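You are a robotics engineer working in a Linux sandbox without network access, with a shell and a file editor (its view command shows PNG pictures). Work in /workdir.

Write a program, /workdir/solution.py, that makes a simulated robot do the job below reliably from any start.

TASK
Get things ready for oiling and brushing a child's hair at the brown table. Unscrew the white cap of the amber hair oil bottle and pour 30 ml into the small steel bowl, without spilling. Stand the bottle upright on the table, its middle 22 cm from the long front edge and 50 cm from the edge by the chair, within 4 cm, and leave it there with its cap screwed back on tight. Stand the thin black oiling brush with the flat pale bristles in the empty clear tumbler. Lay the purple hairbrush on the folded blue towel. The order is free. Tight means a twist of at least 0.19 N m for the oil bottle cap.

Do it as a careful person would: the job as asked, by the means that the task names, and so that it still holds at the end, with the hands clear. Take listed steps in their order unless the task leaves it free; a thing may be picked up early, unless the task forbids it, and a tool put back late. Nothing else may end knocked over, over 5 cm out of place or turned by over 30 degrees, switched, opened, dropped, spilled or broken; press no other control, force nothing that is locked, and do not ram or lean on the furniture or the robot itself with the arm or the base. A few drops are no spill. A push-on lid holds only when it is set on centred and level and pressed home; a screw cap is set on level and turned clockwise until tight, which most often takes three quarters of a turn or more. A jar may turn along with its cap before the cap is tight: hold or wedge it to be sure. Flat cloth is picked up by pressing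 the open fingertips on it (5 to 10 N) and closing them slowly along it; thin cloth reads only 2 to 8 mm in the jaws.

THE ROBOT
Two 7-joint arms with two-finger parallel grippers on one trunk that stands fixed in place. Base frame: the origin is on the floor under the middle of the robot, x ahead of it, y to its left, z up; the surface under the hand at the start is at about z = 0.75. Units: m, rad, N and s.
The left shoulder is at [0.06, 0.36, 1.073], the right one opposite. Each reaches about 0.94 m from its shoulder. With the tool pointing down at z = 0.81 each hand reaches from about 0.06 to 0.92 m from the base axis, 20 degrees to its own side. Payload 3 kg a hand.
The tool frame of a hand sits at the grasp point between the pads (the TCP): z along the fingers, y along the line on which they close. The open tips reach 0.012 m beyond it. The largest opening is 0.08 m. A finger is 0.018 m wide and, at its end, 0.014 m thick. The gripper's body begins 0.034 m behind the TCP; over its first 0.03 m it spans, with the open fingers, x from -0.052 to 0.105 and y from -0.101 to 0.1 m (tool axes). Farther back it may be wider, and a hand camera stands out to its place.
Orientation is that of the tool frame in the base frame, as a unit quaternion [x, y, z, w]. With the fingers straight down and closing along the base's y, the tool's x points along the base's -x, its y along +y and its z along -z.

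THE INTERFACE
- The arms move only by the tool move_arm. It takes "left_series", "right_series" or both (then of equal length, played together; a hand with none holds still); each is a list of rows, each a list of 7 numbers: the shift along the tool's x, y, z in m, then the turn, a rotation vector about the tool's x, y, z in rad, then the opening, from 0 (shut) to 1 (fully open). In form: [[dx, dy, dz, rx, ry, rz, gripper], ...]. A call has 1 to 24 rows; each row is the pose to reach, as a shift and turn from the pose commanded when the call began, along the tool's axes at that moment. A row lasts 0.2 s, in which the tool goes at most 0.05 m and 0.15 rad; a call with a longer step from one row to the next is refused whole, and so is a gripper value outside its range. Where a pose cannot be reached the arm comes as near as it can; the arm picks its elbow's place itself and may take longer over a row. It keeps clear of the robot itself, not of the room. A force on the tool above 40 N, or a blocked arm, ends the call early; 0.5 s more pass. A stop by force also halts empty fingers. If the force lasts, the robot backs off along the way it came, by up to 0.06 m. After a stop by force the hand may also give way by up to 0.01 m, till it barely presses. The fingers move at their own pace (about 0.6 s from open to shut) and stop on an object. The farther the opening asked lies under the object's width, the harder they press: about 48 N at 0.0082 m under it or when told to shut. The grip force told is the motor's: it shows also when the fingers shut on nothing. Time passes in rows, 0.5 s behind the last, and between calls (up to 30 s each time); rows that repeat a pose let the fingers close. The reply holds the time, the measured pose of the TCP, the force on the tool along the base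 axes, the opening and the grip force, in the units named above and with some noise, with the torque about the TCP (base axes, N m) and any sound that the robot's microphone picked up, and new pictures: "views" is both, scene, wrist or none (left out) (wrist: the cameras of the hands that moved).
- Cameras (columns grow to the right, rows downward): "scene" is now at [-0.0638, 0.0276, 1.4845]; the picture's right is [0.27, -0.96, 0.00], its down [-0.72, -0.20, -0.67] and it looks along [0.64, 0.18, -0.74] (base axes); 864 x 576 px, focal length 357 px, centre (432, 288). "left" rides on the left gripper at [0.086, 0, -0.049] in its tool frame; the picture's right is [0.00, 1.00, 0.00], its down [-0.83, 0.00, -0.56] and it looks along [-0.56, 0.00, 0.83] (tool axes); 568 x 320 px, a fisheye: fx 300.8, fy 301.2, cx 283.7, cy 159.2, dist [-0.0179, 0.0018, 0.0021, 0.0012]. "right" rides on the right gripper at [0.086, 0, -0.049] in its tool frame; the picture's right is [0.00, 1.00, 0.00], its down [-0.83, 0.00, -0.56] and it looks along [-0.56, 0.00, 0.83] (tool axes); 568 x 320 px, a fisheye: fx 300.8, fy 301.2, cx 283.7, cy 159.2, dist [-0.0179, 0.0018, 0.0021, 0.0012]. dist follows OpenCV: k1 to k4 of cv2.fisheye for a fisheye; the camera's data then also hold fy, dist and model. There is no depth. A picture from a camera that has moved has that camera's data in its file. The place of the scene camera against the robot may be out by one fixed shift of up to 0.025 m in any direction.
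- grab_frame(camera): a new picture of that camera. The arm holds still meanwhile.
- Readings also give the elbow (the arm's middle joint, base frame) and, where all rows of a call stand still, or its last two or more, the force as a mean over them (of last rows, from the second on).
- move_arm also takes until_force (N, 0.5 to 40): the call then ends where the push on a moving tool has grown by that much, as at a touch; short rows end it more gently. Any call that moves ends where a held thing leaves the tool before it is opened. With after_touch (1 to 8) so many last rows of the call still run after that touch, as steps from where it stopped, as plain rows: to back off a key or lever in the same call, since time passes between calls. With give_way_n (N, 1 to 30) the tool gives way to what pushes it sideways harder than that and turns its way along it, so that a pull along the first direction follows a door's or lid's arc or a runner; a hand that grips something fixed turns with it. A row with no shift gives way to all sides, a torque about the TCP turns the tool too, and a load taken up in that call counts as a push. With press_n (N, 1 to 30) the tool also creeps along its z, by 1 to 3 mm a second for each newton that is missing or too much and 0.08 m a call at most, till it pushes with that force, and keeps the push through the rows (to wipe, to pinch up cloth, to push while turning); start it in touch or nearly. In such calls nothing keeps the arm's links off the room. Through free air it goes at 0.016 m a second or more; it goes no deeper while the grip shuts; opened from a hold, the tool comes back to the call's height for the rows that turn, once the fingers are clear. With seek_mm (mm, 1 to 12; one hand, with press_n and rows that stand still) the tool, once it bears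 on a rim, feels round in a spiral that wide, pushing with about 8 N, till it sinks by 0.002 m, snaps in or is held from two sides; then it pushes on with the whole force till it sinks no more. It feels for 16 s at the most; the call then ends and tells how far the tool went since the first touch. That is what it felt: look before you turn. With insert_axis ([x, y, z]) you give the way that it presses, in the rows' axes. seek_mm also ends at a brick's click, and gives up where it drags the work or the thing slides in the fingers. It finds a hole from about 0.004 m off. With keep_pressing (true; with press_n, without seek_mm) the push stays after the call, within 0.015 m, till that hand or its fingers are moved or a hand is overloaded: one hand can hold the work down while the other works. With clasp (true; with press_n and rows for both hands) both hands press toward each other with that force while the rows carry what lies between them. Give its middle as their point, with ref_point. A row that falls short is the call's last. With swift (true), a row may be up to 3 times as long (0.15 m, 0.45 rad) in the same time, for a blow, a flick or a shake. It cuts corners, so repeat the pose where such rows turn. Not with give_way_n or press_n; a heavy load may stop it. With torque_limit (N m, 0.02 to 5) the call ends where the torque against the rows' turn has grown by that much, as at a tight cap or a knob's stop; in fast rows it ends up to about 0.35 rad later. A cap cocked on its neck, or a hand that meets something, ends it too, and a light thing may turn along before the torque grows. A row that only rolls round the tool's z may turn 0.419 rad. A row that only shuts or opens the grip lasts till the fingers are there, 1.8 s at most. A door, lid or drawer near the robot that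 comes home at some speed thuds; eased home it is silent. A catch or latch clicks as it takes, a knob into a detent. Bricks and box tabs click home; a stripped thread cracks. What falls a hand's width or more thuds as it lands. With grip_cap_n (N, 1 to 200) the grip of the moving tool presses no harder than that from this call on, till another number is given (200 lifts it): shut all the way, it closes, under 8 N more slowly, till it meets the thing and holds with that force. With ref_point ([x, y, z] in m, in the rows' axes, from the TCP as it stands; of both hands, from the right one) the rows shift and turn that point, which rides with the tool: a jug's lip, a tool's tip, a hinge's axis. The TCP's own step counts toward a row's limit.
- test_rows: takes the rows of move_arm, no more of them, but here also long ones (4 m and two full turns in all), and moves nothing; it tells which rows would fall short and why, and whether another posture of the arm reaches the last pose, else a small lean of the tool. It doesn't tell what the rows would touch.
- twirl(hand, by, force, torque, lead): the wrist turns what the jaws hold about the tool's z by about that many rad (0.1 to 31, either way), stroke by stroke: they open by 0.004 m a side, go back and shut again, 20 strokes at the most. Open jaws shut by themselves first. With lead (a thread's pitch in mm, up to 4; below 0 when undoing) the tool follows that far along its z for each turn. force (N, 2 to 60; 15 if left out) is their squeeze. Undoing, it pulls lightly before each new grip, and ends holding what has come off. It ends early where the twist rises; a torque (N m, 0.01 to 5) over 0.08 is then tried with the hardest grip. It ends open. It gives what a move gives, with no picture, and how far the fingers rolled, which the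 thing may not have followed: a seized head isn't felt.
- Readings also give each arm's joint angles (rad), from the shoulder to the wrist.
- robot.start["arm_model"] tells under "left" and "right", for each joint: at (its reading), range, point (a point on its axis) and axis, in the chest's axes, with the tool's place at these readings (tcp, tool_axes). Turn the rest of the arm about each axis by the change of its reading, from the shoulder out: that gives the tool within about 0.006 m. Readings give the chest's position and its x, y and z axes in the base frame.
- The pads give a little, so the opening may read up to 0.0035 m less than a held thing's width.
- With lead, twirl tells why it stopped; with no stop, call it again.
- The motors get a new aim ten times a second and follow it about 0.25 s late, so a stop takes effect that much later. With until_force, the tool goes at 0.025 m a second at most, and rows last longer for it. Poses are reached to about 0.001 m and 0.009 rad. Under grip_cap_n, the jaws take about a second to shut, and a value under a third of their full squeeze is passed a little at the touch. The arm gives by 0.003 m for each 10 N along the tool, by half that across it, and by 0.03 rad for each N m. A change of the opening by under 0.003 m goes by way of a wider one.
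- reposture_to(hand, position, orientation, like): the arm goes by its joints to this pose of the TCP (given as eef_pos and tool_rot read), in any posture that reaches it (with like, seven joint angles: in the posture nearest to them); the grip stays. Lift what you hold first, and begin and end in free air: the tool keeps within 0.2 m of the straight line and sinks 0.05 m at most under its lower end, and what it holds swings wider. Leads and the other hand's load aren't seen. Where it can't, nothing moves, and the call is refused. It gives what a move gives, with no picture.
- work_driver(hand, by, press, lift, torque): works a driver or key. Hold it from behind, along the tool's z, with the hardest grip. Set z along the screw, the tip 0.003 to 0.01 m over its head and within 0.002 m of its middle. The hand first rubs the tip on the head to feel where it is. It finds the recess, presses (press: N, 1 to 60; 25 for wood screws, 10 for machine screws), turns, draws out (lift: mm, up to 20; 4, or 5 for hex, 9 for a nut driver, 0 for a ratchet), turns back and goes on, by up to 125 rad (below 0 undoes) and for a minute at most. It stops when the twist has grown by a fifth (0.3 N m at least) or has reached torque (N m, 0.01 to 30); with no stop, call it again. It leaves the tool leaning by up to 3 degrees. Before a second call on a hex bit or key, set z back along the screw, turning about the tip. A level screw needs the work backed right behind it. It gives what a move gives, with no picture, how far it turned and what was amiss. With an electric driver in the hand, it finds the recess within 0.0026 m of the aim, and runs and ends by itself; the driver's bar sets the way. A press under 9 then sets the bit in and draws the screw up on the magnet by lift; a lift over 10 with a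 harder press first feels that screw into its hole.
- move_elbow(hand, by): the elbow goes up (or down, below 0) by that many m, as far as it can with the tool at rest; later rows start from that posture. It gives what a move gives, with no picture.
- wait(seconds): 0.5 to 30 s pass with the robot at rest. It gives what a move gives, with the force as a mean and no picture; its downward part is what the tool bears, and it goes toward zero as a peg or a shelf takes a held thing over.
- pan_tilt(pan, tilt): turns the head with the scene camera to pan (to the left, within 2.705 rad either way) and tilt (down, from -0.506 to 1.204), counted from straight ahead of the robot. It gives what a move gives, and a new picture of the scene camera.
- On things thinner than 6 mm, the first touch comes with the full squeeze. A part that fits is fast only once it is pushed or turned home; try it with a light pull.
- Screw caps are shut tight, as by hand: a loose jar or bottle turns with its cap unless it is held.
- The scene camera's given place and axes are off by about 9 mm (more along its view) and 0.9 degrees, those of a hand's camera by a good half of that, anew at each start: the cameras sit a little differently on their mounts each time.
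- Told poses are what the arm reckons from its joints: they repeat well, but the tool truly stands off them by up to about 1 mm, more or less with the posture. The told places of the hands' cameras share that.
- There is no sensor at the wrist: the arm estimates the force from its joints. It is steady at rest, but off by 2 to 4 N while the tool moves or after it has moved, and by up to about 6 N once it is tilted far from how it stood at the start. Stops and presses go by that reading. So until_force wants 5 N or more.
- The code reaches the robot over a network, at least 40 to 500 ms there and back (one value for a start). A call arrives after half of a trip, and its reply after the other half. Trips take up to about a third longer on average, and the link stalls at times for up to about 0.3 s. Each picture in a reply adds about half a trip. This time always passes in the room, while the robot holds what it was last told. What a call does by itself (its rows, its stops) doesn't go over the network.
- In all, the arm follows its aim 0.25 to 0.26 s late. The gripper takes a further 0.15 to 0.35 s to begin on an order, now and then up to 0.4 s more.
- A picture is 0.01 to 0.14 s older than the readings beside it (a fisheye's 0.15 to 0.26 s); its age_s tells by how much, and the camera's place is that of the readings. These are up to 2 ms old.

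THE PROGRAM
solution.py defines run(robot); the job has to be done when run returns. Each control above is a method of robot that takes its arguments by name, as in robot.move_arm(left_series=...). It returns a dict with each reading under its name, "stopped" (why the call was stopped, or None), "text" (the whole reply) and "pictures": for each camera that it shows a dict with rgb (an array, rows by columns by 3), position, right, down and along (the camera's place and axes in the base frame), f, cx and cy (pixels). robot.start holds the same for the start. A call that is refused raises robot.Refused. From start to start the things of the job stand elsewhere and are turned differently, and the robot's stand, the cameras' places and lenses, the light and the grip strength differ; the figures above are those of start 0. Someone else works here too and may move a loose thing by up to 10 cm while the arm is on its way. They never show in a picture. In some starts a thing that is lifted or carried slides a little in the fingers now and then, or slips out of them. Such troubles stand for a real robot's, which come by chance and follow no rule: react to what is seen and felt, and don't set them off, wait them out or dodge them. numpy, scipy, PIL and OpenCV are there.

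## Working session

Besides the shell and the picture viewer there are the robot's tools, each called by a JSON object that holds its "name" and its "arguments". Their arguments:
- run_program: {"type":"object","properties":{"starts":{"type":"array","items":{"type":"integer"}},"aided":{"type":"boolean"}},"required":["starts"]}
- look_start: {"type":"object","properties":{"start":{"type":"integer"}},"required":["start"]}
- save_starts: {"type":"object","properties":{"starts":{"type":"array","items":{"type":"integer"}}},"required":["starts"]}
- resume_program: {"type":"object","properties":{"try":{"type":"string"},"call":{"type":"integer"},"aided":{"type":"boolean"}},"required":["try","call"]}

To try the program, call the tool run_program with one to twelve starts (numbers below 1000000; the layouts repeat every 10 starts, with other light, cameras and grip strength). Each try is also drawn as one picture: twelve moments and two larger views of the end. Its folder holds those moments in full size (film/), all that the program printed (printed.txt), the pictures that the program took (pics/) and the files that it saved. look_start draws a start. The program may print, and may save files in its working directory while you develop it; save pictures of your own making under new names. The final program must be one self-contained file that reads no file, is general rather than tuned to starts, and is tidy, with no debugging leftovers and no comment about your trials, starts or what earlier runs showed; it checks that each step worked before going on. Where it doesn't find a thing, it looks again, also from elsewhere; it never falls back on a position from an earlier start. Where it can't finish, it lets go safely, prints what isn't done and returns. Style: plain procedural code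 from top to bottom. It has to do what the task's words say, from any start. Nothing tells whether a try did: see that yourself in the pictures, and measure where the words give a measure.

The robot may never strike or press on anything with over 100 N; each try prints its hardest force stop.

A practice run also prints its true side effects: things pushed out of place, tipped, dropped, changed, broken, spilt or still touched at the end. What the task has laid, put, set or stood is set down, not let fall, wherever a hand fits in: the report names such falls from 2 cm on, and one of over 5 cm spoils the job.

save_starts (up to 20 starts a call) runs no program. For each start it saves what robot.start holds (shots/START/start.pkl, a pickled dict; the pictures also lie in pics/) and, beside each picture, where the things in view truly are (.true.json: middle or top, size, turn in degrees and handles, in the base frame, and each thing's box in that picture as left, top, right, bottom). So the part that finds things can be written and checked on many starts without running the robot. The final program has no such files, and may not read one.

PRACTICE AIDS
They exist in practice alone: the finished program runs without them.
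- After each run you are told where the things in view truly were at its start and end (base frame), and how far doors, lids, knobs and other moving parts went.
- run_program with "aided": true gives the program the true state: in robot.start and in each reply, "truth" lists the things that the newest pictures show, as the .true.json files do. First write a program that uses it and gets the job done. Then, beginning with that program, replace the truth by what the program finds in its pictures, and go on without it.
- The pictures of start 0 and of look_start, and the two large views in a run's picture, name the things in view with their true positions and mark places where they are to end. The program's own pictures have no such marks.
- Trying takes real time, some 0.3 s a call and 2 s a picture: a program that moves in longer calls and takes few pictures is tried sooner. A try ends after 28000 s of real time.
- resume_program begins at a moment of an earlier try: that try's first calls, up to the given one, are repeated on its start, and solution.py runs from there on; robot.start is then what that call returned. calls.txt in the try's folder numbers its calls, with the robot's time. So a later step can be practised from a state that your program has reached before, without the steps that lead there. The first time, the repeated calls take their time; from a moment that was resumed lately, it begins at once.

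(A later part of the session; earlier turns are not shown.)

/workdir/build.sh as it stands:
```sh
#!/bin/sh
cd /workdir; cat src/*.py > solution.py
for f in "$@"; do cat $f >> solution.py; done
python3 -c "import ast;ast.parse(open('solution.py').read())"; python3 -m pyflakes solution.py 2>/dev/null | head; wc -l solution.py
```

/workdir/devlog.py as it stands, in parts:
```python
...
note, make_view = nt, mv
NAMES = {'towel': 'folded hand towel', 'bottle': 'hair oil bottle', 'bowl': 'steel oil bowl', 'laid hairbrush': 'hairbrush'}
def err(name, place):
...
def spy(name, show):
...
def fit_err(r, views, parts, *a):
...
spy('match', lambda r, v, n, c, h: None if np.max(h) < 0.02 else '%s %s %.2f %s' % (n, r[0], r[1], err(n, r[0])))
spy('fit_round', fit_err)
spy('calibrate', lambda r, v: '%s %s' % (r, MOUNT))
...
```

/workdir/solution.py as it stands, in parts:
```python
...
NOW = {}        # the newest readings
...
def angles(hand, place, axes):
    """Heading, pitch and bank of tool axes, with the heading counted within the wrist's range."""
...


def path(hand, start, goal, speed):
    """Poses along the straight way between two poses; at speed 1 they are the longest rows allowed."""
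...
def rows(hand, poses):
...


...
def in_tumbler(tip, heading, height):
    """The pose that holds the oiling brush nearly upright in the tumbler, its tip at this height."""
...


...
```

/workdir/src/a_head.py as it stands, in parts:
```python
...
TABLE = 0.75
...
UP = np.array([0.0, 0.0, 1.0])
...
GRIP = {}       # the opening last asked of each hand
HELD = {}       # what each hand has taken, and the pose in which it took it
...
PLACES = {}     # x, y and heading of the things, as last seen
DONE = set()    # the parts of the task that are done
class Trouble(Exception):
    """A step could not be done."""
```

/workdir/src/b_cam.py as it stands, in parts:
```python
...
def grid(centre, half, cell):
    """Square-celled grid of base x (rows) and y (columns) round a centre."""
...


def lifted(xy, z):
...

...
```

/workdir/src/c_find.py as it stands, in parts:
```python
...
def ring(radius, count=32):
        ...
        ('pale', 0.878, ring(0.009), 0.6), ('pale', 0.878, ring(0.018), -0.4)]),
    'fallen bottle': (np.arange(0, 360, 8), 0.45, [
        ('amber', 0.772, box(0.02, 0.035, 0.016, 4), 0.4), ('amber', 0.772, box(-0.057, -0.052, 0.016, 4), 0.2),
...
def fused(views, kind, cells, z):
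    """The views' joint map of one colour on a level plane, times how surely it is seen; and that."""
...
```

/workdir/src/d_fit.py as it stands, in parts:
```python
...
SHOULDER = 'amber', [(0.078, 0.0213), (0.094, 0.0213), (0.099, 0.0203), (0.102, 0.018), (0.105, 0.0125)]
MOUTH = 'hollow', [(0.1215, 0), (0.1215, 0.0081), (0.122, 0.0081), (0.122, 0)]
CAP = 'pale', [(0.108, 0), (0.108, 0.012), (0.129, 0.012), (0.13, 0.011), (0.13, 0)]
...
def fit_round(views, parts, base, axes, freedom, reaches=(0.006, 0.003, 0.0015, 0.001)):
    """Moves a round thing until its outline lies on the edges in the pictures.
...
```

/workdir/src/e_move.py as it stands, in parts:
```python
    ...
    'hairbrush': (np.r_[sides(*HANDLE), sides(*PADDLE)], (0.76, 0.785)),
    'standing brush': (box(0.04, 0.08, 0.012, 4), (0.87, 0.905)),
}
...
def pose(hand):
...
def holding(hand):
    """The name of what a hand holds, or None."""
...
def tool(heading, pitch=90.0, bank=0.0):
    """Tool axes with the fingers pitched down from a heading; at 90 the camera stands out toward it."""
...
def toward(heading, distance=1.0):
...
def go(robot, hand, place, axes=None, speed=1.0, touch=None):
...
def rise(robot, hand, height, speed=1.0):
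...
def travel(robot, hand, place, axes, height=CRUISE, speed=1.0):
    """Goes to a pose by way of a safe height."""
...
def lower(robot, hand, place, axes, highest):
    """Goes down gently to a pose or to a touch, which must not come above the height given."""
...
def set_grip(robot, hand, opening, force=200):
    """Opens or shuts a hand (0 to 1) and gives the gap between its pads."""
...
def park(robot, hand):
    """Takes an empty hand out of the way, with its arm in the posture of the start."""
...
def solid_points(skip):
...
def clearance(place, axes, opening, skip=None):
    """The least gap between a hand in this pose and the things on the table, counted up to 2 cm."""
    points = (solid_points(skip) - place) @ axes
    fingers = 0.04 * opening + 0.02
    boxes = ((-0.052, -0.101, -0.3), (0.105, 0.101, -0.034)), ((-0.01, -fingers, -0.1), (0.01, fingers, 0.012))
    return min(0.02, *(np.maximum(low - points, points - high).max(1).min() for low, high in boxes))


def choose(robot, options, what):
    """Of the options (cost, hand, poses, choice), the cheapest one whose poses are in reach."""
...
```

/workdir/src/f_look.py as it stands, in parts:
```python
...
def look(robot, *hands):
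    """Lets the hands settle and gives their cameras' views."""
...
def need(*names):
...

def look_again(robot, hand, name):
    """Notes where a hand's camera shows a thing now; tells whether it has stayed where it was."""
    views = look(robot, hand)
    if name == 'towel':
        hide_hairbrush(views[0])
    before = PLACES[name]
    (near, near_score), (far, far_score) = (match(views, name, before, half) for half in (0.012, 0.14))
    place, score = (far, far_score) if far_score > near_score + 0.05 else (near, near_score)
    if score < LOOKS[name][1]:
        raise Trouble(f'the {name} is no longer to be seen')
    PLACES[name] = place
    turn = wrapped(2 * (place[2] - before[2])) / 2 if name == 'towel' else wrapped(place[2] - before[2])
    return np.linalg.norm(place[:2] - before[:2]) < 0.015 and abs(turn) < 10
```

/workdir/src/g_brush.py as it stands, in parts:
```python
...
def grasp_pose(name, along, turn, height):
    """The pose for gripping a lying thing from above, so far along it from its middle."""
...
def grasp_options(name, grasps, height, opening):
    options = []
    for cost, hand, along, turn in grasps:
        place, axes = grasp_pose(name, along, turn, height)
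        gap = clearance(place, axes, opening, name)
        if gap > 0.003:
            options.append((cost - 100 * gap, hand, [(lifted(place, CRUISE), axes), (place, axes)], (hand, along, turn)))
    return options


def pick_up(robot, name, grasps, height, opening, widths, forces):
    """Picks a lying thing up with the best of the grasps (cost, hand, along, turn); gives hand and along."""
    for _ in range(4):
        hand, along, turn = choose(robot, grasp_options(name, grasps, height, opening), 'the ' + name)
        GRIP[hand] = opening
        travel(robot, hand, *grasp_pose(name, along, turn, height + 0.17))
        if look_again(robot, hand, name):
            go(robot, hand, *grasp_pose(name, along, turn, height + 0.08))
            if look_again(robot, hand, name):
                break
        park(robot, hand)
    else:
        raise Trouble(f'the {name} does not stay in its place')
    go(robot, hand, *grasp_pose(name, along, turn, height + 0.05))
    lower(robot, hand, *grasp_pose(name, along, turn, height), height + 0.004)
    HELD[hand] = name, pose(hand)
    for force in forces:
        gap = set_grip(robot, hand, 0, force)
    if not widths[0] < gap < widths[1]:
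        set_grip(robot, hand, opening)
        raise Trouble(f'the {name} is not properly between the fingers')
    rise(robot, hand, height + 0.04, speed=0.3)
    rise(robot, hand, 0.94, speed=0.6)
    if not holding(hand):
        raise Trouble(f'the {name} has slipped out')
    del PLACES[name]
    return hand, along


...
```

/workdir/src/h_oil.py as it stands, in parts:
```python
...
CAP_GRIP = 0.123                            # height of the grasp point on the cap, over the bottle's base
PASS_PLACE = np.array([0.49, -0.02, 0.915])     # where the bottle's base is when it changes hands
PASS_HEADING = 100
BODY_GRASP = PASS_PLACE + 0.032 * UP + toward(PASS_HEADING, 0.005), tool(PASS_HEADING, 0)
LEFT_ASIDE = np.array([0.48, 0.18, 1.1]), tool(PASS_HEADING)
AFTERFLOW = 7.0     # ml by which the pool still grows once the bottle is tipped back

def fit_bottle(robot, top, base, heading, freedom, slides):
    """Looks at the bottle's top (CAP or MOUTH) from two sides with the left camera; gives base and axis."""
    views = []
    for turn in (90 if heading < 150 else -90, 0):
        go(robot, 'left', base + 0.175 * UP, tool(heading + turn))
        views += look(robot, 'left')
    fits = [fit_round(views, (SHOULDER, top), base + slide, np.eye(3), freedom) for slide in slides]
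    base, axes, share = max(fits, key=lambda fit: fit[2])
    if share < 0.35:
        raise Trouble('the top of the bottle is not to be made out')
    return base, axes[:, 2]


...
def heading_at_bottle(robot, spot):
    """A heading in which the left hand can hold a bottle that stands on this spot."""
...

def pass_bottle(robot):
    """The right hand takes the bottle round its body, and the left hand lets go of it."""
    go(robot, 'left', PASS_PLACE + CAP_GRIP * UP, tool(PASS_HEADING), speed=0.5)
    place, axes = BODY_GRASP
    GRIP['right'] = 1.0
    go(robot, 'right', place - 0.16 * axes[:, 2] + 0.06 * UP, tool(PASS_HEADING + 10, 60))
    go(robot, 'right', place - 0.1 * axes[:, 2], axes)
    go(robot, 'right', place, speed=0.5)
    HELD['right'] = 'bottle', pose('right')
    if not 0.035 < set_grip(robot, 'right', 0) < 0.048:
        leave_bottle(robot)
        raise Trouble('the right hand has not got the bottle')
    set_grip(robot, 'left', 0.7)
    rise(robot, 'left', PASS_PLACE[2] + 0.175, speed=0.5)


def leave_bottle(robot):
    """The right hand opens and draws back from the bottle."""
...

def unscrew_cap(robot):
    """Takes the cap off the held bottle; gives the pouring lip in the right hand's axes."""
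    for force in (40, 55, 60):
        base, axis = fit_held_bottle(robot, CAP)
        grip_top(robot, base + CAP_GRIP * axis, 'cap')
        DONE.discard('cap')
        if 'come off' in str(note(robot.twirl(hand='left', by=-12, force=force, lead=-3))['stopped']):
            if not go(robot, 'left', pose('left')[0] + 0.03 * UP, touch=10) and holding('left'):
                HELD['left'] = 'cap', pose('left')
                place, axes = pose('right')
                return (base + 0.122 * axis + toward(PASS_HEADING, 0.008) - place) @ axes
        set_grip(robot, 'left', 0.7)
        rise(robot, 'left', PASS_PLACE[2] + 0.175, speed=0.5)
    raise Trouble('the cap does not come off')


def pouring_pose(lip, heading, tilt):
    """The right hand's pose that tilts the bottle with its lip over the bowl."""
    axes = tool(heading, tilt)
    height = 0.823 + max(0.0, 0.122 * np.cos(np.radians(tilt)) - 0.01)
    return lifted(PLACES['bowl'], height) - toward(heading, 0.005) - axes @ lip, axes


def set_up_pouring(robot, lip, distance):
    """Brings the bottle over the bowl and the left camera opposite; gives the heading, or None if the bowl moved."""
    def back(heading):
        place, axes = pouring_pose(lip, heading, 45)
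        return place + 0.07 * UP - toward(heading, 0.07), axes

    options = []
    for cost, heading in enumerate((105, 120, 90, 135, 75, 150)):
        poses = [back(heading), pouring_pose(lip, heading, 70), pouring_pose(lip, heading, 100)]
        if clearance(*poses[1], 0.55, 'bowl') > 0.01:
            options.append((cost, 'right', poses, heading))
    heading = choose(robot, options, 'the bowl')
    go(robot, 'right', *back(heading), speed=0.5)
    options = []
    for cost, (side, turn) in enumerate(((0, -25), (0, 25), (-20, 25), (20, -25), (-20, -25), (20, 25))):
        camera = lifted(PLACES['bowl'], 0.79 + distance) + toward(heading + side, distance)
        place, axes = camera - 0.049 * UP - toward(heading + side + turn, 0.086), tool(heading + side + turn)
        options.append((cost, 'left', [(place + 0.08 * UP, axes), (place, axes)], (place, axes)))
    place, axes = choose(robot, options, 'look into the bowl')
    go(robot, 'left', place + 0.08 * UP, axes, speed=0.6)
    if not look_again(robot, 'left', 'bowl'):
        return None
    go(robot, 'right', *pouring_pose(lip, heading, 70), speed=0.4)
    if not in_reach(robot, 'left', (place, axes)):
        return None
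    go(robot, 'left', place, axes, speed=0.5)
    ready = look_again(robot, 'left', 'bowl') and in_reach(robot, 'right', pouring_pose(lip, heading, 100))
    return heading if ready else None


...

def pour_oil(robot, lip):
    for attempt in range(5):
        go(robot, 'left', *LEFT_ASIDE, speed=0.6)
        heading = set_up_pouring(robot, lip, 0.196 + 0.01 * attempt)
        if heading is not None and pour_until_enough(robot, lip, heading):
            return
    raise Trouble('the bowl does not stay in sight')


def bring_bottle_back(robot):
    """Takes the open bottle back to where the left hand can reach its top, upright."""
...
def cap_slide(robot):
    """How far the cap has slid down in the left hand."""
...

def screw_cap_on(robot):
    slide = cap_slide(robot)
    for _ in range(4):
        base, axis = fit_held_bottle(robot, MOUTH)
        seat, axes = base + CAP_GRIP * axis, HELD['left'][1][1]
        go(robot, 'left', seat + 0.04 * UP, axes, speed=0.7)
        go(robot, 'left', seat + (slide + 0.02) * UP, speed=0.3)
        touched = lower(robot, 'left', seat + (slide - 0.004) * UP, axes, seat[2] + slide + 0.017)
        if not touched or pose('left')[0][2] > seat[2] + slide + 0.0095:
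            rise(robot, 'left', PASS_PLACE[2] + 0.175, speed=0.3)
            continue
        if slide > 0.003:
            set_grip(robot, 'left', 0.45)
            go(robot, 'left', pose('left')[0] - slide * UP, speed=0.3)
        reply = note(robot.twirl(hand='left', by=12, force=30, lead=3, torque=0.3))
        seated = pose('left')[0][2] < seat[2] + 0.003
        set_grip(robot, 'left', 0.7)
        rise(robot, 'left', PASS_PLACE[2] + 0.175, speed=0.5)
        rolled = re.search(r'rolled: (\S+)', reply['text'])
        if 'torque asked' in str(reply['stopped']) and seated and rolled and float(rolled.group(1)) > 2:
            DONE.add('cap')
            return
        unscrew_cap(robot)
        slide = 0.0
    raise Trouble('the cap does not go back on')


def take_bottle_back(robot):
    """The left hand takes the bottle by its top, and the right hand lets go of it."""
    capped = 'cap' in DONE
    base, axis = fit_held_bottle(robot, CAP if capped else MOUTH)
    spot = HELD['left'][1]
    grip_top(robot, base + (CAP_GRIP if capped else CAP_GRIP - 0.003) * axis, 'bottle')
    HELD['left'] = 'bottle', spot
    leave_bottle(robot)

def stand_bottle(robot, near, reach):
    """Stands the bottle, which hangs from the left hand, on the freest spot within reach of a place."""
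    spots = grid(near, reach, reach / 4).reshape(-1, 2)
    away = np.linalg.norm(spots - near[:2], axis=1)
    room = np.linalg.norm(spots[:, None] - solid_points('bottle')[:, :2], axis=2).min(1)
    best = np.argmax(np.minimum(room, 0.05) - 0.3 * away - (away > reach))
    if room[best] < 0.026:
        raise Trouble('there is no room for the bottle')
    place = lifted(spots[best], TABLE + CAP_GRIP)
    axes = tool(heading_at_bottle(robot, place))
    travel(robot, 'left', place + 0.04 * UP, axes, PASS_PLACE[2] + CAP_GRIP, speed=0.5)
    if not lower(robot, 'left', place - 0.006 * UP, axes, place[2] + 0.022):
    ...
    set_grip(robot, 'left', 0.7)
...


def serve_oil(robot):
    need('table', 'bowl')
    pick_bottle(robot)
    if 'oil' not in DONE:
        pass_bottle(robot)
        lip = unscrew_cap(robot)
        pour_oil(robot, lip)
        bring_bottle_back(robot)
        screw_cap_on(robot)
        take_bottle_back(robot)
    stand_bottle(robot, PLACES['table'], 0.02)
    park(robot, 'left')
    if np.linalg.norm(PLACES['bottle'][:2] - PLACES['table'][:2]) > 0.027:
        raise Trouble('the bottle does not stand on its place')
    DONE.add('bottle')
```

View /workdir/v/a.png

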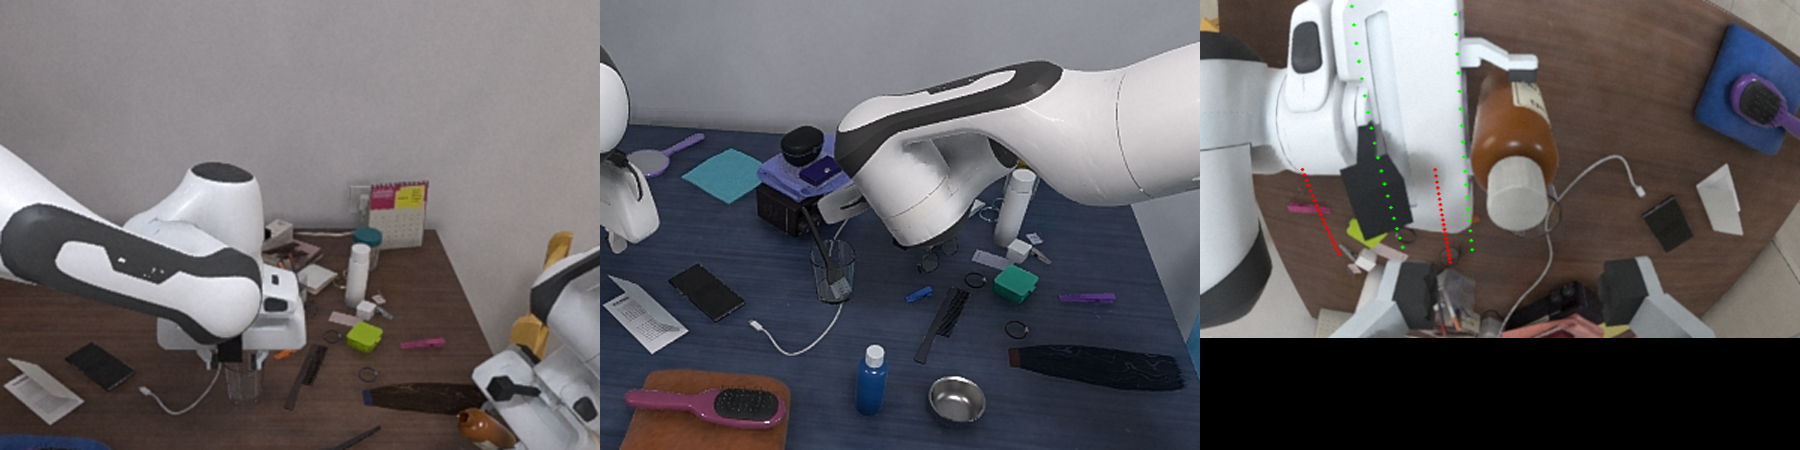

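```bash
cd /workdir; python3 - <<'E'
s=open('src/e_move.py').read()
s=s.replace('''    boxes = ((-0.052, -0.101, -0.3), (0.105, 0.101, -0.034)), ((-0.01, -fingers, -0.1), (0.01, fingers, 0.012))
''','''    boxes = (((-0.036, -0.102, -0.3), (0.036, 0.102, -0.034)), ((-0.054, -0.032, -0.3), (0.106, 0.032, -0.034)),
             ((-0.07, -0.07, -0.3), (0.07, 0.07, -0.11)), ((-0.01, -fingers, -0.1), (0.01, fingers, 0.012)))
''')
s=s.replace('''    'standing brush':''','''    'cap': (ring(0.013, 8), (0.76, 0.772)),
    'standing brush':''')
open('src/e_move.py','w').write(s)
s=open('src/g_brush.py').read()
s=s.replace("go(robot, hand, *grasp_pose(name, along, turn, height + 0.08))","go(robot, hand, *grasp_pose(name, along / 3, turn, height + 0.09))")
s=s.replace('''        gap = clearance(place, axes, opening, name)
''','''        gap = min(clearance(place, axes, opening, name),
                  clearance(*grasp_pose(name, along / 3, turn, height + 0.09), opening, name))
''')
s=s.replace('''    go(robot, hand, *grasp_pose(name, along, turn, height + 0.05))
''','''    go(robot, hand, *grasp_pose(name, along, turn, height + 0.09))
    go(robot, hand, *grasp_pose(name, along, turn, height + 0.05))
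''')
open('src/g_brush.py','w').write(s)
s=open('src/c_find.py').read()
s=s.replace('''    'fallen bottle':''','''    'open bottle': ([0], 0.45, [
        ('amber', 0.845, ring(0.019), 0.8), ('amber', 0.845, ring(0.028), -0.6), ('hollow', 0.872, ring(0.004), 0.2)]),
    'cap': ([0], 0.5, [
        ('bristly', 0.764, np.r_[ring(0.004, 8), ring(0.009, 16)], 1.0), ('bristly', 0.764, ring(0.021), -1.0)]),
    'fallen bottle':''')
open('src/c_find.py','w').write(s)
s=open('src/f_look.py').read()
s=s.replace('''def look_again(robot, hand, name):''','''def look_again(robot, hand, name, reach=0.14):''').replace("for half in (0.012, 0.14))","for half in (0.012, reach))")
open('src/f_look.py','w').write(s)

s=open('src/h_oil.py').read()
a=s.index('def fit_bottle'); b=s.index('def pass_bottle')
s=s[:a]+'''def close_views(robot, base, heading):
    """Two views from different sides, with the left hand just over the top of a bottle on this base."""
    views = []
    for turn in (90 if heading < 150 else -90, 0):
        go(robot, 'left', base + 0.175 * UP, tool(heading + turn))
        views += look(robot, 'left')
    return views


def fit_bottle(robot, base, heading, freedom, slides):
    """Looks closely at the bottle's top and gives the bottle's base and axis."""
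    views = close_views(robot, base, heading)
    parts = SHOULDER, CAP if 'cap' in DONE else MOUTH
    base, axes, share = max((fit_round(views, parts, base + slide, np.eye(3), freedom) for slide in slides),
                            key=lambda fit: fit[2])
    if share < 0.33:
        raise Trouble('the top of the bottle is not to be made out')
    return base, axes[:, 2]


def fit_held_bottle(robot):
    """Where the bottle truly is in the right hand, in which it may have slid."""
    slides = [toward(PASS_HEADING, ahead) - down * UP for ahead in (0, 0.009) for down in (0, 0.007, 0.014)]
    return fit_bottle(robot, PASS_PLACE, PASS_HEADING, (0.005, 0.005, 0.005, 0.01, 0.01, 0), slides)


def grip_top(robot, base, axis, name):
    """Comes down with the left hand and grips the cap, or the bare neck, of a bottle on this base."""
    place = base + (CAP_GRIP if 'cap' in DONE or name == 'cap' else CAP_GRIP - 0.003) * axis
    set_grip(robot, 'left', 0.7)
    go(robot, 'left', place + 0.03 * UP, speed=0.5)
    lower(robot, 'left', place, None, place[2] + 0.004)
    HELD['left'] = name, pose('left')
    if not 0.013 < set_grip(robot, 'left', 0) < 0.029:
        set_grip(robot, 'left', 0.7)
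        raise Trouble(f'the {name} is not properly between the fingers')


def heading_at(robot, name, spot):
    """A heading in which the left hand can hold the bottle or the loose cap on this spot of the table."""
    options = []
    for heading in range(-20, 240, 20):
        place, axes = lifted(spot, TABLE + (0.015 if name == 'cap' else CAP_GRIP)), tool(heading)
        gap = clearance(place, axes, 0.7, name)
        if gap > 0.003:
            options.append((abs(heading - PASS_HEADING) / 100 - 200 * gap, 'left',
                            [(lifted(spot, 1.04), axes), (place, axes)], heading))
    return choose(robot, options, 'the ' + name)


def come_over(robot, name, heights):
    """Comes down over the bottle or the loose cap with the left hand, looking anew; gives its heading."""
    need(name)
    GRIP['left'] = 0.7
    for _ in range(4):
        heading = heading_at(robot, name, PLACES[name])
        travel(robot, 'left', lifted(PLACES[name], heights[0]), tool(heading), 1.02)
        if look_again(robot, 'left', name, 0.25 if name == 'cap' else 0.14):
            go(robot, 'left', lifted(PLACES[name], heights[1]))
            if look_again(robot, 'left', name):
                return heading
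    raise Trouble(f'the {name} does not stay in its place')


def pick_bottle(robot):
    """Lifts the standing bottle by its top with the left hand."""
    heading = come_over(robot, 'bottle', (1.02, 0.945))
    freedom = 0.005, 0.005, 0.001, 0.003, 0.003, 0
    grip_top(robot, *fit_bottle(robot, lifted(PLACES['bottle'], TABLE), heading, freedom, [0]), 'bottle')
    rise(robot, 'left', 0.91, speed=0.3)
    rise(robot, 'left', PASS_PLACE[2] + CAP_GRIP, speed=0.5)
    if not holding('left'):
        raise Trouble('the bottle has slipped out')
    del PLACES['bottle']


'''+s[b:]
a=s.index('def unscrew_cap'); b=s.index('def pouring_pose')
s=s[:a]+'''def unscrew_cap(robot, base, axis):
    """Takes the cap off the held bottle with the left hand."""
    for force in (40, 55, 60):
        grip_top(robot, base, axis, 'cap')
        if 'come off' in str(note(robot.twirl(hand='left', by=-12, force=force, lead=-3))['stopped']):
            DONE.discard('cap')
            PLACES['cap'] = np.r_[CAP_PLACE, 0]
            if not go(robot, 'left', pose('left')[0] + 0.03 * UP, touch=10):
                return
        set_grip(robot, 'left', 0.7)
        rise(robot, 'left', PASS_PLACE[2] + 0.175, speed=0.5)
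    raise Trouble('the cap does not come off')


def bare_spot(views, near, reach, skip):
    """A spot of bare wood within reach of a place, well away from the things on the table."""
    cells = grid(near, reach + 0.025, 0.005)
    wood = cv2.blur(fused(views, 'wood', cells, TABLE)[..., 0], (9, 9))[5:-5, 5:-5].ravel()
    spots = cells[5:-5, 5:-5].reshape(-1, 2)
    room = np.linalg.norm(spots[:, None] - solid_points(skip)[:, :2], axis=2).min(1)
    return spots[np.argmax(wood + 10 * np.minimum(room, 0.09) - 3 * np.linalg.norm(spots - near[:2], axis=1))]


def put_cap_down(robot):
    """Stands the cap on a bare spot of the table, where it waits during the pouring."""
    go(robot, 'left', lifted(CAP_PLACE, pose('left')[0][2]), tool(PASS_HEADING), speed=0.5)
    spot = bare_spot(look(robot, 'left'), CAP_PLACE, 0.035, 'cap')
    PLACES['cap'] = np.r_[spot, 0]
    axes = tool(heading_at(robot, 'cap', spot))
    travel(robot, 'left', lifted(spot, 0.8), axes, 1.02, speed=0.6)
    lower(robot, 'left', lifted(spot, 0.758), axes, 0.785)
    set_grip(robot, 'left', 0.7)
    rise(robot, 'left', 0.81, speed=0.4)


def fetch_cap(robot):
    """Picks the loose cap up from the table with the left hand, open end down."""
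    heading = come_over(robot, 'cap', (0.98, 0.85))
    base = lifted(PLACES['cap'], TABLE - 0.108)
    views = close_views(robot, base, heading)
    base, axes, share = fit_round(views, (CAP,), base, np.eye(3), (0.005, 0.005, 0.001, 0, 0, 0))
    if share < 0.5:
        raise Trouble('the cap is not to be made out')
    grip_top(robot, base, UP, 'cap')
    rise(robot, 'left', 0.8, speed=0.3)
    rise(robot, 'left', PASS_PLACE[2] + 0.175, speed=0.6)


'''+s[b:]
s=s.replace('''LEFT_ASIDE =''','''CAP_PLACE = np.array([0.51, 0.125])         # about where the loose cap waits
LEFT_ASIDE =''')
s=s.replace('''def pour_oil(robot, lip):
    for attempt in range(5):
        go(robot, 'left', *LEFT_ASIDE, speed=0.6)
''','''def pour_oil(robot, lip):
    for attempt in range(5):
        travel(robot, 'left', *LEFT_ASIDE, 1.05)
''')
s=s.replace('''    go(robot, 'left', *LEFT_ASIDE, speed=0.6)
    go(robot, 'right', lifted''','''    travel(robot, 'left', *LEFT_ASIDE, 1.05)
    go(robot, 'right', lifted''')
a=s.index('def screw_cap_on'); b=s.index('def stand_bottle')
s=s[:a]+'''def screw_cap_on(robot):
    """Sets the cap in the left hand on the held bottle and screws it tight."""
    for _ in range(4):
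        go(robot, 'left', lifted(CAP_PLACE, PASS_PLACE[2] + 0.175), tool(PASS_HEADING), speed=0.5)
        slide = cap_slide(robot)
        base, axis = fit_held_bottle(robot)
        seat = base + (CAP_GRIP + slide) * axis
        go(robot, 'left', seat + 0.04 * UP, speed=0.7)
        go(robot, 'left', seat + 0.02 * UP, speed=0.3)
        if not lower(robot, 'left', seat - 0.004 * UP, None, seat[2] + 0.025) or pose('left')[0][2] > seat[2] + 0.01:
            rise(robot, 'left', PASS_PLACE[2] + 0.175, speed=0.3)
            continue
        if slide > 0.003:
            set_grip(robot, 'left', 0.45)
            go(robot, 'left', pose('left')[0] - slide * UP, speed=0.3)
        reply = note(robot.twirl(hand='left', by=12, force=30, lead=3, torque=0.3))
        set_grip(robot, 'left', 0.7)
        rise(robot, 'left', PASS_PLACE[2] + 0.175, speed=0.5)
        rolled = re.search(r'rolled: (\\S+)', reply['text'])
        if 'torque asked' in str(reply['stopped']) and rolled and float(rolled.group(1)) > 2:
            DONE.add('cap')
            del PLACES['cap']
            return
        unscrew_cap(robot, base, axis)
    raise Trouble('the cap does not go back on')


def take_bottle_back(robot):
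    """The left hand takes the bottle by its top, and the right hand lets go of it."""
    grip_top(robot, *fit_held_bottle(robot), 'bottle')
    leave_bottle(robot)


'''+s[b:]
s=s.replace("tool(heading_at_bottle(robot, place))","tool(heading_at(robot, 'bottle', place))")
a=s.index('def serve_oil')
s=s[:a]+'''def serve_oil(robot):
    need('table', 'bowl')
    pick_bottle(robot)
    if not {'oil', 'cap'} <= DONE:
        pass_bottle(robot)
    if 'oil' not in DONE:
        base, axis = fit_held_bottle(robot)
        place, axes = pose('right')
        lip = (base + 0.122 * axis + toward(PASS_HEADING, 0.008) - place) @ axes
        if 'cap' in DONE:
            unscrew_cap(robot, base, axis)
            put_cap_down(robot)
        pour_oil(robot, lip)
        bring_bottle_back(robot)
    if 'cap' not in DONE:
        fetch_cap(robot)
        screw_cap_on(robot)
    if holding('right'):
        take_bottle_back(robot)
    stand_bottle(robot, PLACES['table'], 0.02)
    park(robot, 'left')
    if np.linalg.norm(PLACES['bottle'][:2] - PLACES['table'][:2]) > 0.027:
        raise Trouble('the bottle does not stand on its place')
    DONE.add('bottle')

'''
s=s.replace('''    for cost, (side, turn) in enumerate(((0, -25), (0, 25), (-20, 25), (20, -25), (-20, -25), (20, 25))):
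        camera = lifted(PLACES['bowl'], 0.79 + distance) + toward(heading + side, distance)
        place, axes = camera - 0.049 * UP - toward(heading + side + turn, 0.086), tool(heading + side + turn)
        options''','''    for cost, (side, pitch) in enumerate(((0, 98), (-20, 98), (20, 98), (0, 110), (-40, 98), (40, 98))):
        camera = lifted(PLACES['bowl'], 0.765 + 1.11 * distance) + toward(heading + side, distance)
        axes = tool(heading + side, pitch)
        place = camera - axes @ (0.086, 0, -0.049)
        options''')
s=s.replace("0.196 + 0.01 * attempt","0.17 + 0.015 * attempt")
s=s.replace("axes, speed=0.6)\n    if not look_again(robot, 'left', 'bowl')","axes)\n    if not look_again(robot, 'left', 'bowl')")
open('src/h_oil.py','w').write(s)
s=open('devlog.py').read()
s=s.replace("spy('fit_round', fit_err)","spy('fit_round', lambda r, *a: fit_err(r, *a) if r[2] > 0.3 else None)").replace("'bowl': 'steel","'cap': 'oil bottle cap', 'bowl': 'steel")
open('devlog.py','w').write(s)
E
cat > dl.sh <<'E'
#!/bin/sh
# short dev log of a run: dl.sh RUN [from-time]
awk -v t0=${2:-0} '$1>=t0' runs/$1*/dev.txt | sed -e 's/<genexpr><//; s/<[a-z_]*//; s/  */ /g; s/\[ /[/g; s/stopped in row //; s/the force on the tool changed by as much/touch/' | awk '{k=$2 $3; if(k==p && $3=="fit_round") next; p=k; print}' | cut -c1-${W:-150}
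E
chmod +x dl.sh; ./build.sh devlog.py
```

```text
1365 solution.py
```

{"name": "run_program", "arguments": {"starts": [0], "aided": true}}

```text
start 0: the program ran to its end; ended at 1125 s after 510 calls; force stops 3, the hardest at 40 N; side effects: none; picture: runs/012_start0/film.png
truly, at the start (base frame, m): hair oil bottle middle [0.518, 0.017, 0.811], turned -152.0 degrees; steel oil bowl middle [0.397, -0.187, 0.769], turned -57.0 degrees; table front strip top [0.478, 0.14, 0.75], turned -90.0 degrees; oiling brush middle [0.539, -0.136, 0.754], turned 122.0 degrees; tumbler middle [0.677, 0.048, 0.796], turned -132.0 degrees; hairbrush middle [0.431, 0.0, 0.77], turned -90.0 degrees; folded hand towel middle [0.453, 0.392, 0.777], turned 86.0 degrees; oil bottle cap middle [0.518, 0.017, 0.869], turned -152.0 degrees; charging plug middle [0.674, 0.245, 0.753], turned 141.0 degrees; hair piece middle [0.66, -0.325, 0.753], its own corners [[0.641, -0.185, 0.753], [0.621, -0.425, 0.753], [0.693, -0.465, 0.753], [0.679, -0.185, 0.753]], 100% lying open; folded notice middle [0.674, 0.443, 0.765], its own corners [[0.59, 0.408, 0.75], [0.61, 0.392, 0.807], [0.711, 0.516, 0.807], [0.691, 0.532, 0.75]], 53% lying open; hair band middle [0.725, -0.203, 0.752]; phone middle [0.746, 0.352, 0.754], turned 141.0 degrees
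truly, at the end (base frame, m): hair oil bottle middle [0.571, 0.011, 0.811], turned -156.0 degrees; steel oil bowl middle [0.397, -0.187, 0.769], turned -57.0 degrees; table front strip top [0.478, 0.14, 0.75], turned -90.0 degrees; oiling brush middle [0.536, -0.133, 0.754], turned 122.0 degrees; tumbler middle [0.677, 0.048, 0.796], turned -132.0 degrees; hairbrush middle [0.431, 0.0, 0.77], turned -90.0 degrees; folded hand towel middle [0.453, 0.392, 0.777], turned 86.0 degrees; folded notice middle [0.674, 0.443, 0.765], its own corners [[0.59, 0.408, 0.75], [0.61, 0.392, 0.807], [0.711, 0.516, 0.807], [0.691, 0.532, 0.75]], 53% lying open; hair piece middle [0.66, -0.325, 0.753], its own corners [[0.641, -0.185, 0.753], [0.621, -0.425, 0.753], [0.693, -0.465, 0.753], [0.679, -0.185, 0.753]], 100% lying open; charging plug middle [0.674, 0.245, 0.753], turned 141.0 degrees
truly, parts that move: pin box lid turns from 0 (shut) to 115 (open) degrees: -0 at the start, -0 to -0 on the way, -0 at the end; section clip jaw turns from 0 (shut) to 26 (open) degrees: -0 at the start, -0 to -0 on the way, -0 at the end; orange hair clip jaw turns from 0 (shut) to 26 (open) degrees: -0 at the start, -0 to -0 on the way, -0 at the end; card wallet flap turns from 0 (shut) to 170 (open) degrees: -0 at the start, -0 to -0 on the way, -0 at the end; trinket box lid turns from 0 (shut) to 105 (open) degrees: -0 at the start, -0 to -0 on the way, -0 at the end; radio tuning knob turns from 0 (shut) to 270 (open) degrees: 0 at the start, 0 to 0 on the way, 0 at the end; radio volume knob turns from 0 (shut) to 270 (open) degrees: 0 at the start, 0 to 0 on the way, 0 at the end
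Trouble: there is no clear way to the hairbrush
Trouble: there is no clear way to the hairbrush
Trouble: there is no clear way to the hairbrush
Trouble: there is no clear way to the hairbrush
Trouble: stopped in row 2 (right hand): the force on the tool passed its limit at 40 N (the readings are from after the stop); the commanded pose is now the measured one
Trouble: there is no clear way to the tumbler
Trouble: stopped in row 2 (right hand): the force on the tool passed its limit at 40 N (the readings are from after the stop); the commanded pose is now the measured one
Trouble: there is no clear way to the tumbler
Trouble: stopped in row 1 (left hand): the force on the tool passed its limit at 40 N (the readings are from after the stop); the commanded pose is now the measured one
Not done: the hairbrush is not on the towel; the oiling brush is not in the tumbler
```

```bash
cd /workdir; ./dl.sh 012 200 | grep -v "match find\|calibrate" | awk '$1<345 || $1>560' | head -120
```

```text
 228.6 #49 choose pick_up the oiling brush ('right', -0.06, 180) of 18 
 247.7 #50 match look_again oiling brush [0.539 -0.135 122.5 ] 0.84 err [-0. 1.] 0 
 250.4 #51 match look_again oiling brush [0.537 -0.134 121.6667] 0.77 err [-2. 2.] -0 
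 255.8 STOP lower 2 (right hand): the force on the tool passed its limit [] [0.45, 0.4202, 1.0999] [0.5684, -0.1858, 0.7628]
 255.8 TROUBLE 2 (right hand): the force on the tool passed its limit at 40 N (the readings are from after the stop); the commanded pose is now the me
 296.3 #61 choose pick_up the oiling brush ('right', -0.06, 180) of 18 
 316.4 #62 match look_again oiling brush [0.538 -0.135 122.5 ] 0.84 err [-1. 1.] 0 
 318.8 #63 match look_again oiling brush [0.538 -0.134 122.5 ] 0.79 err [-1. 2.] 0 
 324.0 #63 lower pick_up False z 0.7628 aim 0.7618 
 327.1 #63 set_grip pick_up right 0.00 -> 0.0128 10.2N 
 328.5 #63 set_grip pick_up right 0.00 -> 0.0124 16.9N 
 333.9 #63 choose watch_tumbler look into the tumbler (array([0.6673, 0.2267, 1.05 ]), array([-86.8984, 42. , 0. ])) of 5 
 339.4 #64 match look_again tumbler [0.676 0.046 0. ] 0.78 err [-1. -2.] 132 
 339.4 #64 in_reach choose right NO [0.674 0.0798 0.8985] [93.3885 20. 0. ] 
 339.4 #64 in_reach choose right NO [0.6653 0.0782 0.8985] [108.3885 20. 0. ] 
 339.4 #64 in_reach choose right NO [0.6828 0.0792 0.8985] [78.3885 20. 0. ] 
 339.4 #64 in_reach choose right NO [0.6573 0.0743 0.8985] [123.3885 20. 0. ] 
 339.4 #64 in_reach choose right NO [0.6912 0.0763 0.8985] [63.3885 20. 0. ] 
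 339.4 #64 in_reach choose right NO [0.6507 0.0685 0.8985] [138.3885 20. 0. ] 
 339.4 TROUBLE there is no clear way to the tumbler
 562.1 #99 choose heading_at the bottle 100 of 13 
 579.9 #100 match look_again bottle [0.517 0.018 0. ] 0.94 err [-1. 1.] 152 
 582.1 #101 match look_again bottle [0.517 0.019 0. ] 0.74 err [-1. 2.] 152 
 590.6 #103 fit_round fit_bottle [0.5174 0.0158 0.8673] tilt [-0. 0.] q 0.57 err [-0.6 -1.2 -1.7] 
 595.2 #103 lower grip_top False z 0.8716 aim 0.8713 
 597.2 #103 set_grip grip_top left 0.00 -> 0.0239 47.9N 
 611.3 #103 set_grip pass_bottle right 0.00 -> 0.0423 48.0N 
 622.7 #105 fit_round fit_bottle [0.4901 -0.0207 1.0338] tilt [-0.2 0. ] q 0.47 err [-0.9 -0.7 -2.2] 
 627.6 #105 lower grip_top False z 1.0375 aim 1.0378 
 629.6 #105 set_grip grip_top left 0.00 -> 0.0241 48.1N 
 659.9 STOP unscrew_cap it has come off its thread and is still held ['rolled: -5.428'] [0.4895, -0.0204, 1.0455] [0.4886, -0.0152, 0.9461]
 670.9 #106 choose heading_at the cap 60 of 13 
 679.0 STOP lower 1 (left hand): the force on the tool passed its limit a [] [0.5304, 0.1252, 0.7685] [0.4888, -0.0153, 0.9461]
 679.0 TROUBLE 1 (left hand): the force on the tool passed its limit at 40 N (the readings are from after the stop); the commanded pose is now the mea
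 691.6 #107 fit_round cap_slide [0.5103 0.1253 1.0816] tilt [0. 0.] q 0.41 err [-0.7 0.3 -0.4] 
 691.6 #107 cap_slide screw_cap_on 0.0040 
 700.2 #109 fit_round fit_bottle [0.4899 -0.021 1.0347] tilt [-0.1 -0. ] q 0.64 err [-0.1 -1. -2.3] 
 704.9 STOP lower 1 (left hand): touch [] [0.4897, -0.0211, 1.0462] [0.4879, -0.0155, 0.946]
 704.9 #109 lower screw_cap_on True z 1.0462 aim 1.0386 
 735.4 STOP screw_cap_on the twist at the wrist rose to the torque asked for ['rolled: 4.468'] [0.4905, -0.0211, 1.0394] [0.4883, -0.0156, 0.9455]
 747.6 #111 fit_round fit_bottle [0.4901 -0.0215 1.0335] tilt [-0.1 -0.1] q 0.48 err [0.1 -0.5 -1.5] 
 752.5 #111 lower grip_top False z 1.0374 aim 1.0375 
 754.5 #111 set_grip grip_top left 0.00 -> 0.0241 48.3N 
 765.6 #111 choose heading_at the bottle 100 of 13 
 772.1 STOP lower 2 (left hand): touch [] [0.5681, 0.0097, 0.8714] [0.4505, -0.42, 1.1002]
 772.1 #111 lower stand_bottle True z 0.8714 aim 0.8670 
 776.8 #112 match look_again bottle [0.567 0.013 0. ] 0.88 err [-2. 3.] 154 
 816.6 #122 choose heading_at the bottle 100 of 13 
 835.7 #123 match look_again bottle [0.567 0.012 0. ] 0.94 err [-2. 2.] 154 
 838.0 #124 match look_again bottle [0.568 0.013 0. ] 0.79 err [-1. 3.] 154 
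 846.5 #126 fit_round fit_bottle [0.5684 0.0094 0.8676] tilt [-0. -0.] q 0.59 err [-0.6 -0.6 -1.4] 
 851.1 #126 lower grip_top False z 0.8719 aim 0.8716 
 853.0 #126 set_grip grip_top left 0.00 -> 0.0241 47.7N 
 867.9 #126 set_grip pass_bottle right 0.00 -> 0.0421 47.5N 
 879.3 #128 fit_round fit_bottle [0.4896 -0.0196 1.032 ] tilt [-0.2 0.1] q 0.46 err [-0.4 -0.6 -2. ] 
 884.4 #128 lower grip_top False z 1.0359 aim 1.0360 
 886.1 #128 set_grip grip_top left 0.00 -> 0.0243 47.8N 
 917.4 STOP unscrew_cap it has come off its thread and is still held ['rolled: -5.428'] [0.4895, -0.0189, 1.0447] [0.4882, -0.014, 0.9469]
 928.4 #129 choose heading_at the cap 60 of 13 
 936.5 STOP lower 1 (left hand): touch [] [0.53, 0.1245, 0.7633] [0.4882, -0.014, 0.9469]
 936.5 #129 lower put_cap_down True z 0.7633 aim 0.7580 
 943.5 #129 choose set_up_pouring the bowl 105 of 6 
 947.5 #129 choose set_up_pouring look into the bowl (array([0.3778, -0.1126, 0.9171]), array([-255., 98., 0.])) of 6 
 951.0 #130 match look_again bowl [0.396 -0.187 0. ] 0.89 err [-1. 0.] 57 
 956.2 #131 match look_again bowl [0.396 -0.185 0. ] 0.89 err [-1. 2.] 57 
 958.9 #132 read_oil pour_until_enough 0.0 tilt 70.4 
 962.2 #133 read_oil pour_until_enough 0.0 tilt 81.4 
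 963.5 #134 read_oil pour_until_enough 0.0 tilt 81.4 
 964.9 #135 read_oil pour_until_enough 0.0 tilt 82.2 
 966.2 #136 read_oil pour_until_enough 0.0 tilt 82.8 
 967.5 #137 read_oil pour_until_enough 0.0 tilt 83.3 
 968.9 #138 read_oil pour_until_enough 0.0 tilt 84.4 
 970.2 #139 read_oil pour_until_enough 0.0 tilt 84.9 
 971.5 #140 read_oil pour_until_enough 0.0 tilt 85.4 
 972.9 #141 read_oil pour_until_enough 0.0 tilt 86.2 
 974.3 #142 read_oil pour_until_enough 0.0 tilt 86.8 
 975.6 #143 read_oil pour_until_enough 0.3 tilt 87.7 
 976.9 #144 read_oil pour_until_enough 2.6 tilt 88.3 
 978.3 #145 read_oil pour_until_enough 4.8 tilt 88.1 
 979.6 #146 read_oil pour_until_enough 8.8 tilt 89.0 
 981.0 #147 read_oil pour_until_enough 15.3 tilt 89.0 
 982.4 #148 read_oil pour_until_enough 16.0 tilt 89.6 
 983.8 #149 read_oil pour_until_enough 18.0 tilt 90.2 
 985.1 #150 read_oil pour_until_enough 21.6 tilt 90.2 
 986.5 #151 read_oil pour_until_enough 21.6 tilt 90.6 
 987.8 #152 read_oil pour_until_enough 22.0 tilt 90.7 
 989.1 #153 read_oil pour_until_enough 22.9 tilt 91.1 
 990.5 #154 read_oil pour_until_enough 24.2 tilt 91.7 
 994.9 #155 read_oil pour_until_enough 31.1 tilt 70.2 
1006.3 #155 choose heading_at the cap 60 of 13 
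1010.6 #156 match look_again cap [0.521 0.125 0. ] 1.00 err [-1. -3.] 99 
1013.1 #157 match look_again cap [0.522 0.125 0. ] 0.98 err [0. -3.] 99 
1021.6 #159 fit_round fetch_cap [0.5211 0.1273 0.7594] tilt [0. 0.] q 0.64 err [-0.9 -0.7 -1.6] 
1026.2 #159 lower grip_top False z 0.7631 aim 0.7634 
1028.1 #159 set_grip grip_top left 0.00 -> 0.0239 48.4N 
1036.3 #160 fit_round cap_slide [0.5114 0.1258 1.0867] tilt [0. 0.] q 0.56 err [0.4 -0.2 -0.3] 
1036.3 #160 cap_slide screw_cap_on -0.0012 
1044.9 #162 fit_round fit_bottle [0.49 -0.0201 1.0322] tilt [-0.3 0.3] q 0.61 err [-0. -1.1 -1.8] 
1049.6 STOP lower 1 (left hand): touch [] [0.4905, -0.0201, 1.0383] [0.4887, -0.0152, 0.9454]
1049.6 #162 lower screw_cap_on True z 1.0383 aim 1.0310 
1077.0 STOP screw_cap_on the twist at the wrist rose to the torque asked for ['rolled: 4.538'] [0.4895, -0.0203, 1.0352] [0.4886, -0.0152, 0.9453]
1089.4 #164 fit_round fit_bottle [0.4895 -0.0198 1.0311] tilt [-0.2 0.5] q 0.49 err [-0.5 0.2 -1.9] 
1094.3 #164 lower grip_top False z 1.0357 aim 1.0350 
1096.4 #164 set_grip grip_top left 0.00 -> 0.0241 47.8N 
1107.7 #164 choose heading_at the bottle 100 of 13 
1114.2 STOP lower 2 (left hand): touch [] [0.5702, 0.0121, 0.8722] [0.4501, -0.4199, 1.1003]
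1114.2 #164 lower stand_bottle True z 0.8722 aim 0.8670 
1118.9 #165 match look_again bottle [0.569 0.013 0. ] 0.90 err [-2. 2.] 156 
1124.4 END {'bottle', 'cap', 'oil', 'cameras'}
```

```bash
cd /workdir; ./dl.sh 012 | head -14; awk '$2>335 && $2<340' runs/012_start0/calls.txt; cat > x3.py <<'E'
def experiment(robot):
    GRIP.update(left=1,right=0); note(robot.wait(seconds=0.5)); PLACES['tumbler']=np.array([0.676,0.046,0]); tip=np.array([-0.1445,0,0.008])
    print(pose('right')[0],angles('right',*pose('right')),NOW['right_joint angles'])
    def t(*goals):
        poses=[pose('right')]
        for g in goals: poses+=path('right',poses[-1],g,8)
        print(len(poses),robot.test_rows(right_series=rows('right',poses[1:]))['text'][:420])
    t(in_tumbler(tip,93,0.92),in_tumbler(tip,93,0.76))
    go(robot,'left',np.array([0.6,0.4,1.1]))
    t(in_tumbler(tip,93,0.92),in_tumbler(tip,93,0.76))
    t(in_tumbler(tip,120,0.92),in_tumbler(tip,120,0.76))
E
./build.sh devlog.py x3.py; cat > t26.py <<'E'
exec(open('solution.py').read().split('# ======== dev')[0])
PLACES.update(hairbrush=np.array([0.429,0,270.]),bottle=np.array([.517,.015,0]),bowl=np.array([.397,-.189,0]),towel=np.array([.454,.382,85]))
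for al in (-0.035,-0.05,-0.065,-0.08,-0.095):
    print(al,[(round(clearance(*grasp_pose('hairbrush',al,t,0.764),0.6,'hairbrush'),4),round(clearance(*grasp_pose('hairbrush',al/3,t,0.854),0.6,'hairbrush'),4)) for t in (180,0)])
E
python3 t26.py | sed 's/np.float64//g'
```

```text
 29.0 #9 calibrate survey True {'left': array([-0.0057, 0.0003, -0.0017, -0.0035, -0.0037, 0.0022]), 'right': array([-0.0008, -0.0002, 0.0023, -0.0076
 29.0 #9 match find table [0.57 0.012 0. ] 0.72 
 29.0 #9 match find towel [0.454 0.382 85. ] 0.72 err [1. -10.] -1 
 29.0 #9 match find hairbrush [0.429 0. 270. ] 0.73 err [-2. 0.] 0 cpu 2.8
 29.0 #9 match find tumbler [0.677 0.047 0. ] 0.81 err [-0. -1.] 132 cpu 2.8
 29.0 #9 match find oiling brush [0.539 -0.136 122.5 ] 0.85 err [-0. 0.] 0 cpu 2.9
 29.0 #9 match find bowl [0.397 -0.189 0. ] 0.67 err [-0. -2.] 57 
 29.0 #9 match find bottle [0.517 0.015 0. ] 0.73 err [-1. -2.] 152 
 29.0 #9 match find fallen bottle [0.534 -0.017 128. ] 0.27 cpu 2.5
 29.0 TROUBLE there is no clear way to the hairbrush
 82.5 #19 match find table [0.568 0.012 0. ] 0.73 
 82.5 #19 match find towel [0.454 0.384 85. ] 0.73 err [1. -8.] -1 
 82.5 #19 match find hairbrush [0.429 0. 270. ] 0.72 err [-2. 0.] 0 cpu 2.4
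 82.5 #19 match find tumbler [0.677 0.047 0. ] 0.85 err [-0. -1.] 132 cpu 2.5
140 338.4 s move_arm
141 339.4 s move_arm
142 339.8 s test_rows
1376 solution.py
-0.035 [((-0.0296), (0.008)), ((-0.0296), (0.008))]
-0.05 [((-0.0213), (0.008)), ((-0.0213), (0.008))]
-0.065 [((-0.008), (0.008)), ((-0.008), (0.008))]
-0.08 [((-0.004), (0.008)), ((-0.004), (0.008))]
-0.095 [((0.0016), (0.008)), ((0.0016), (0.008))]
```

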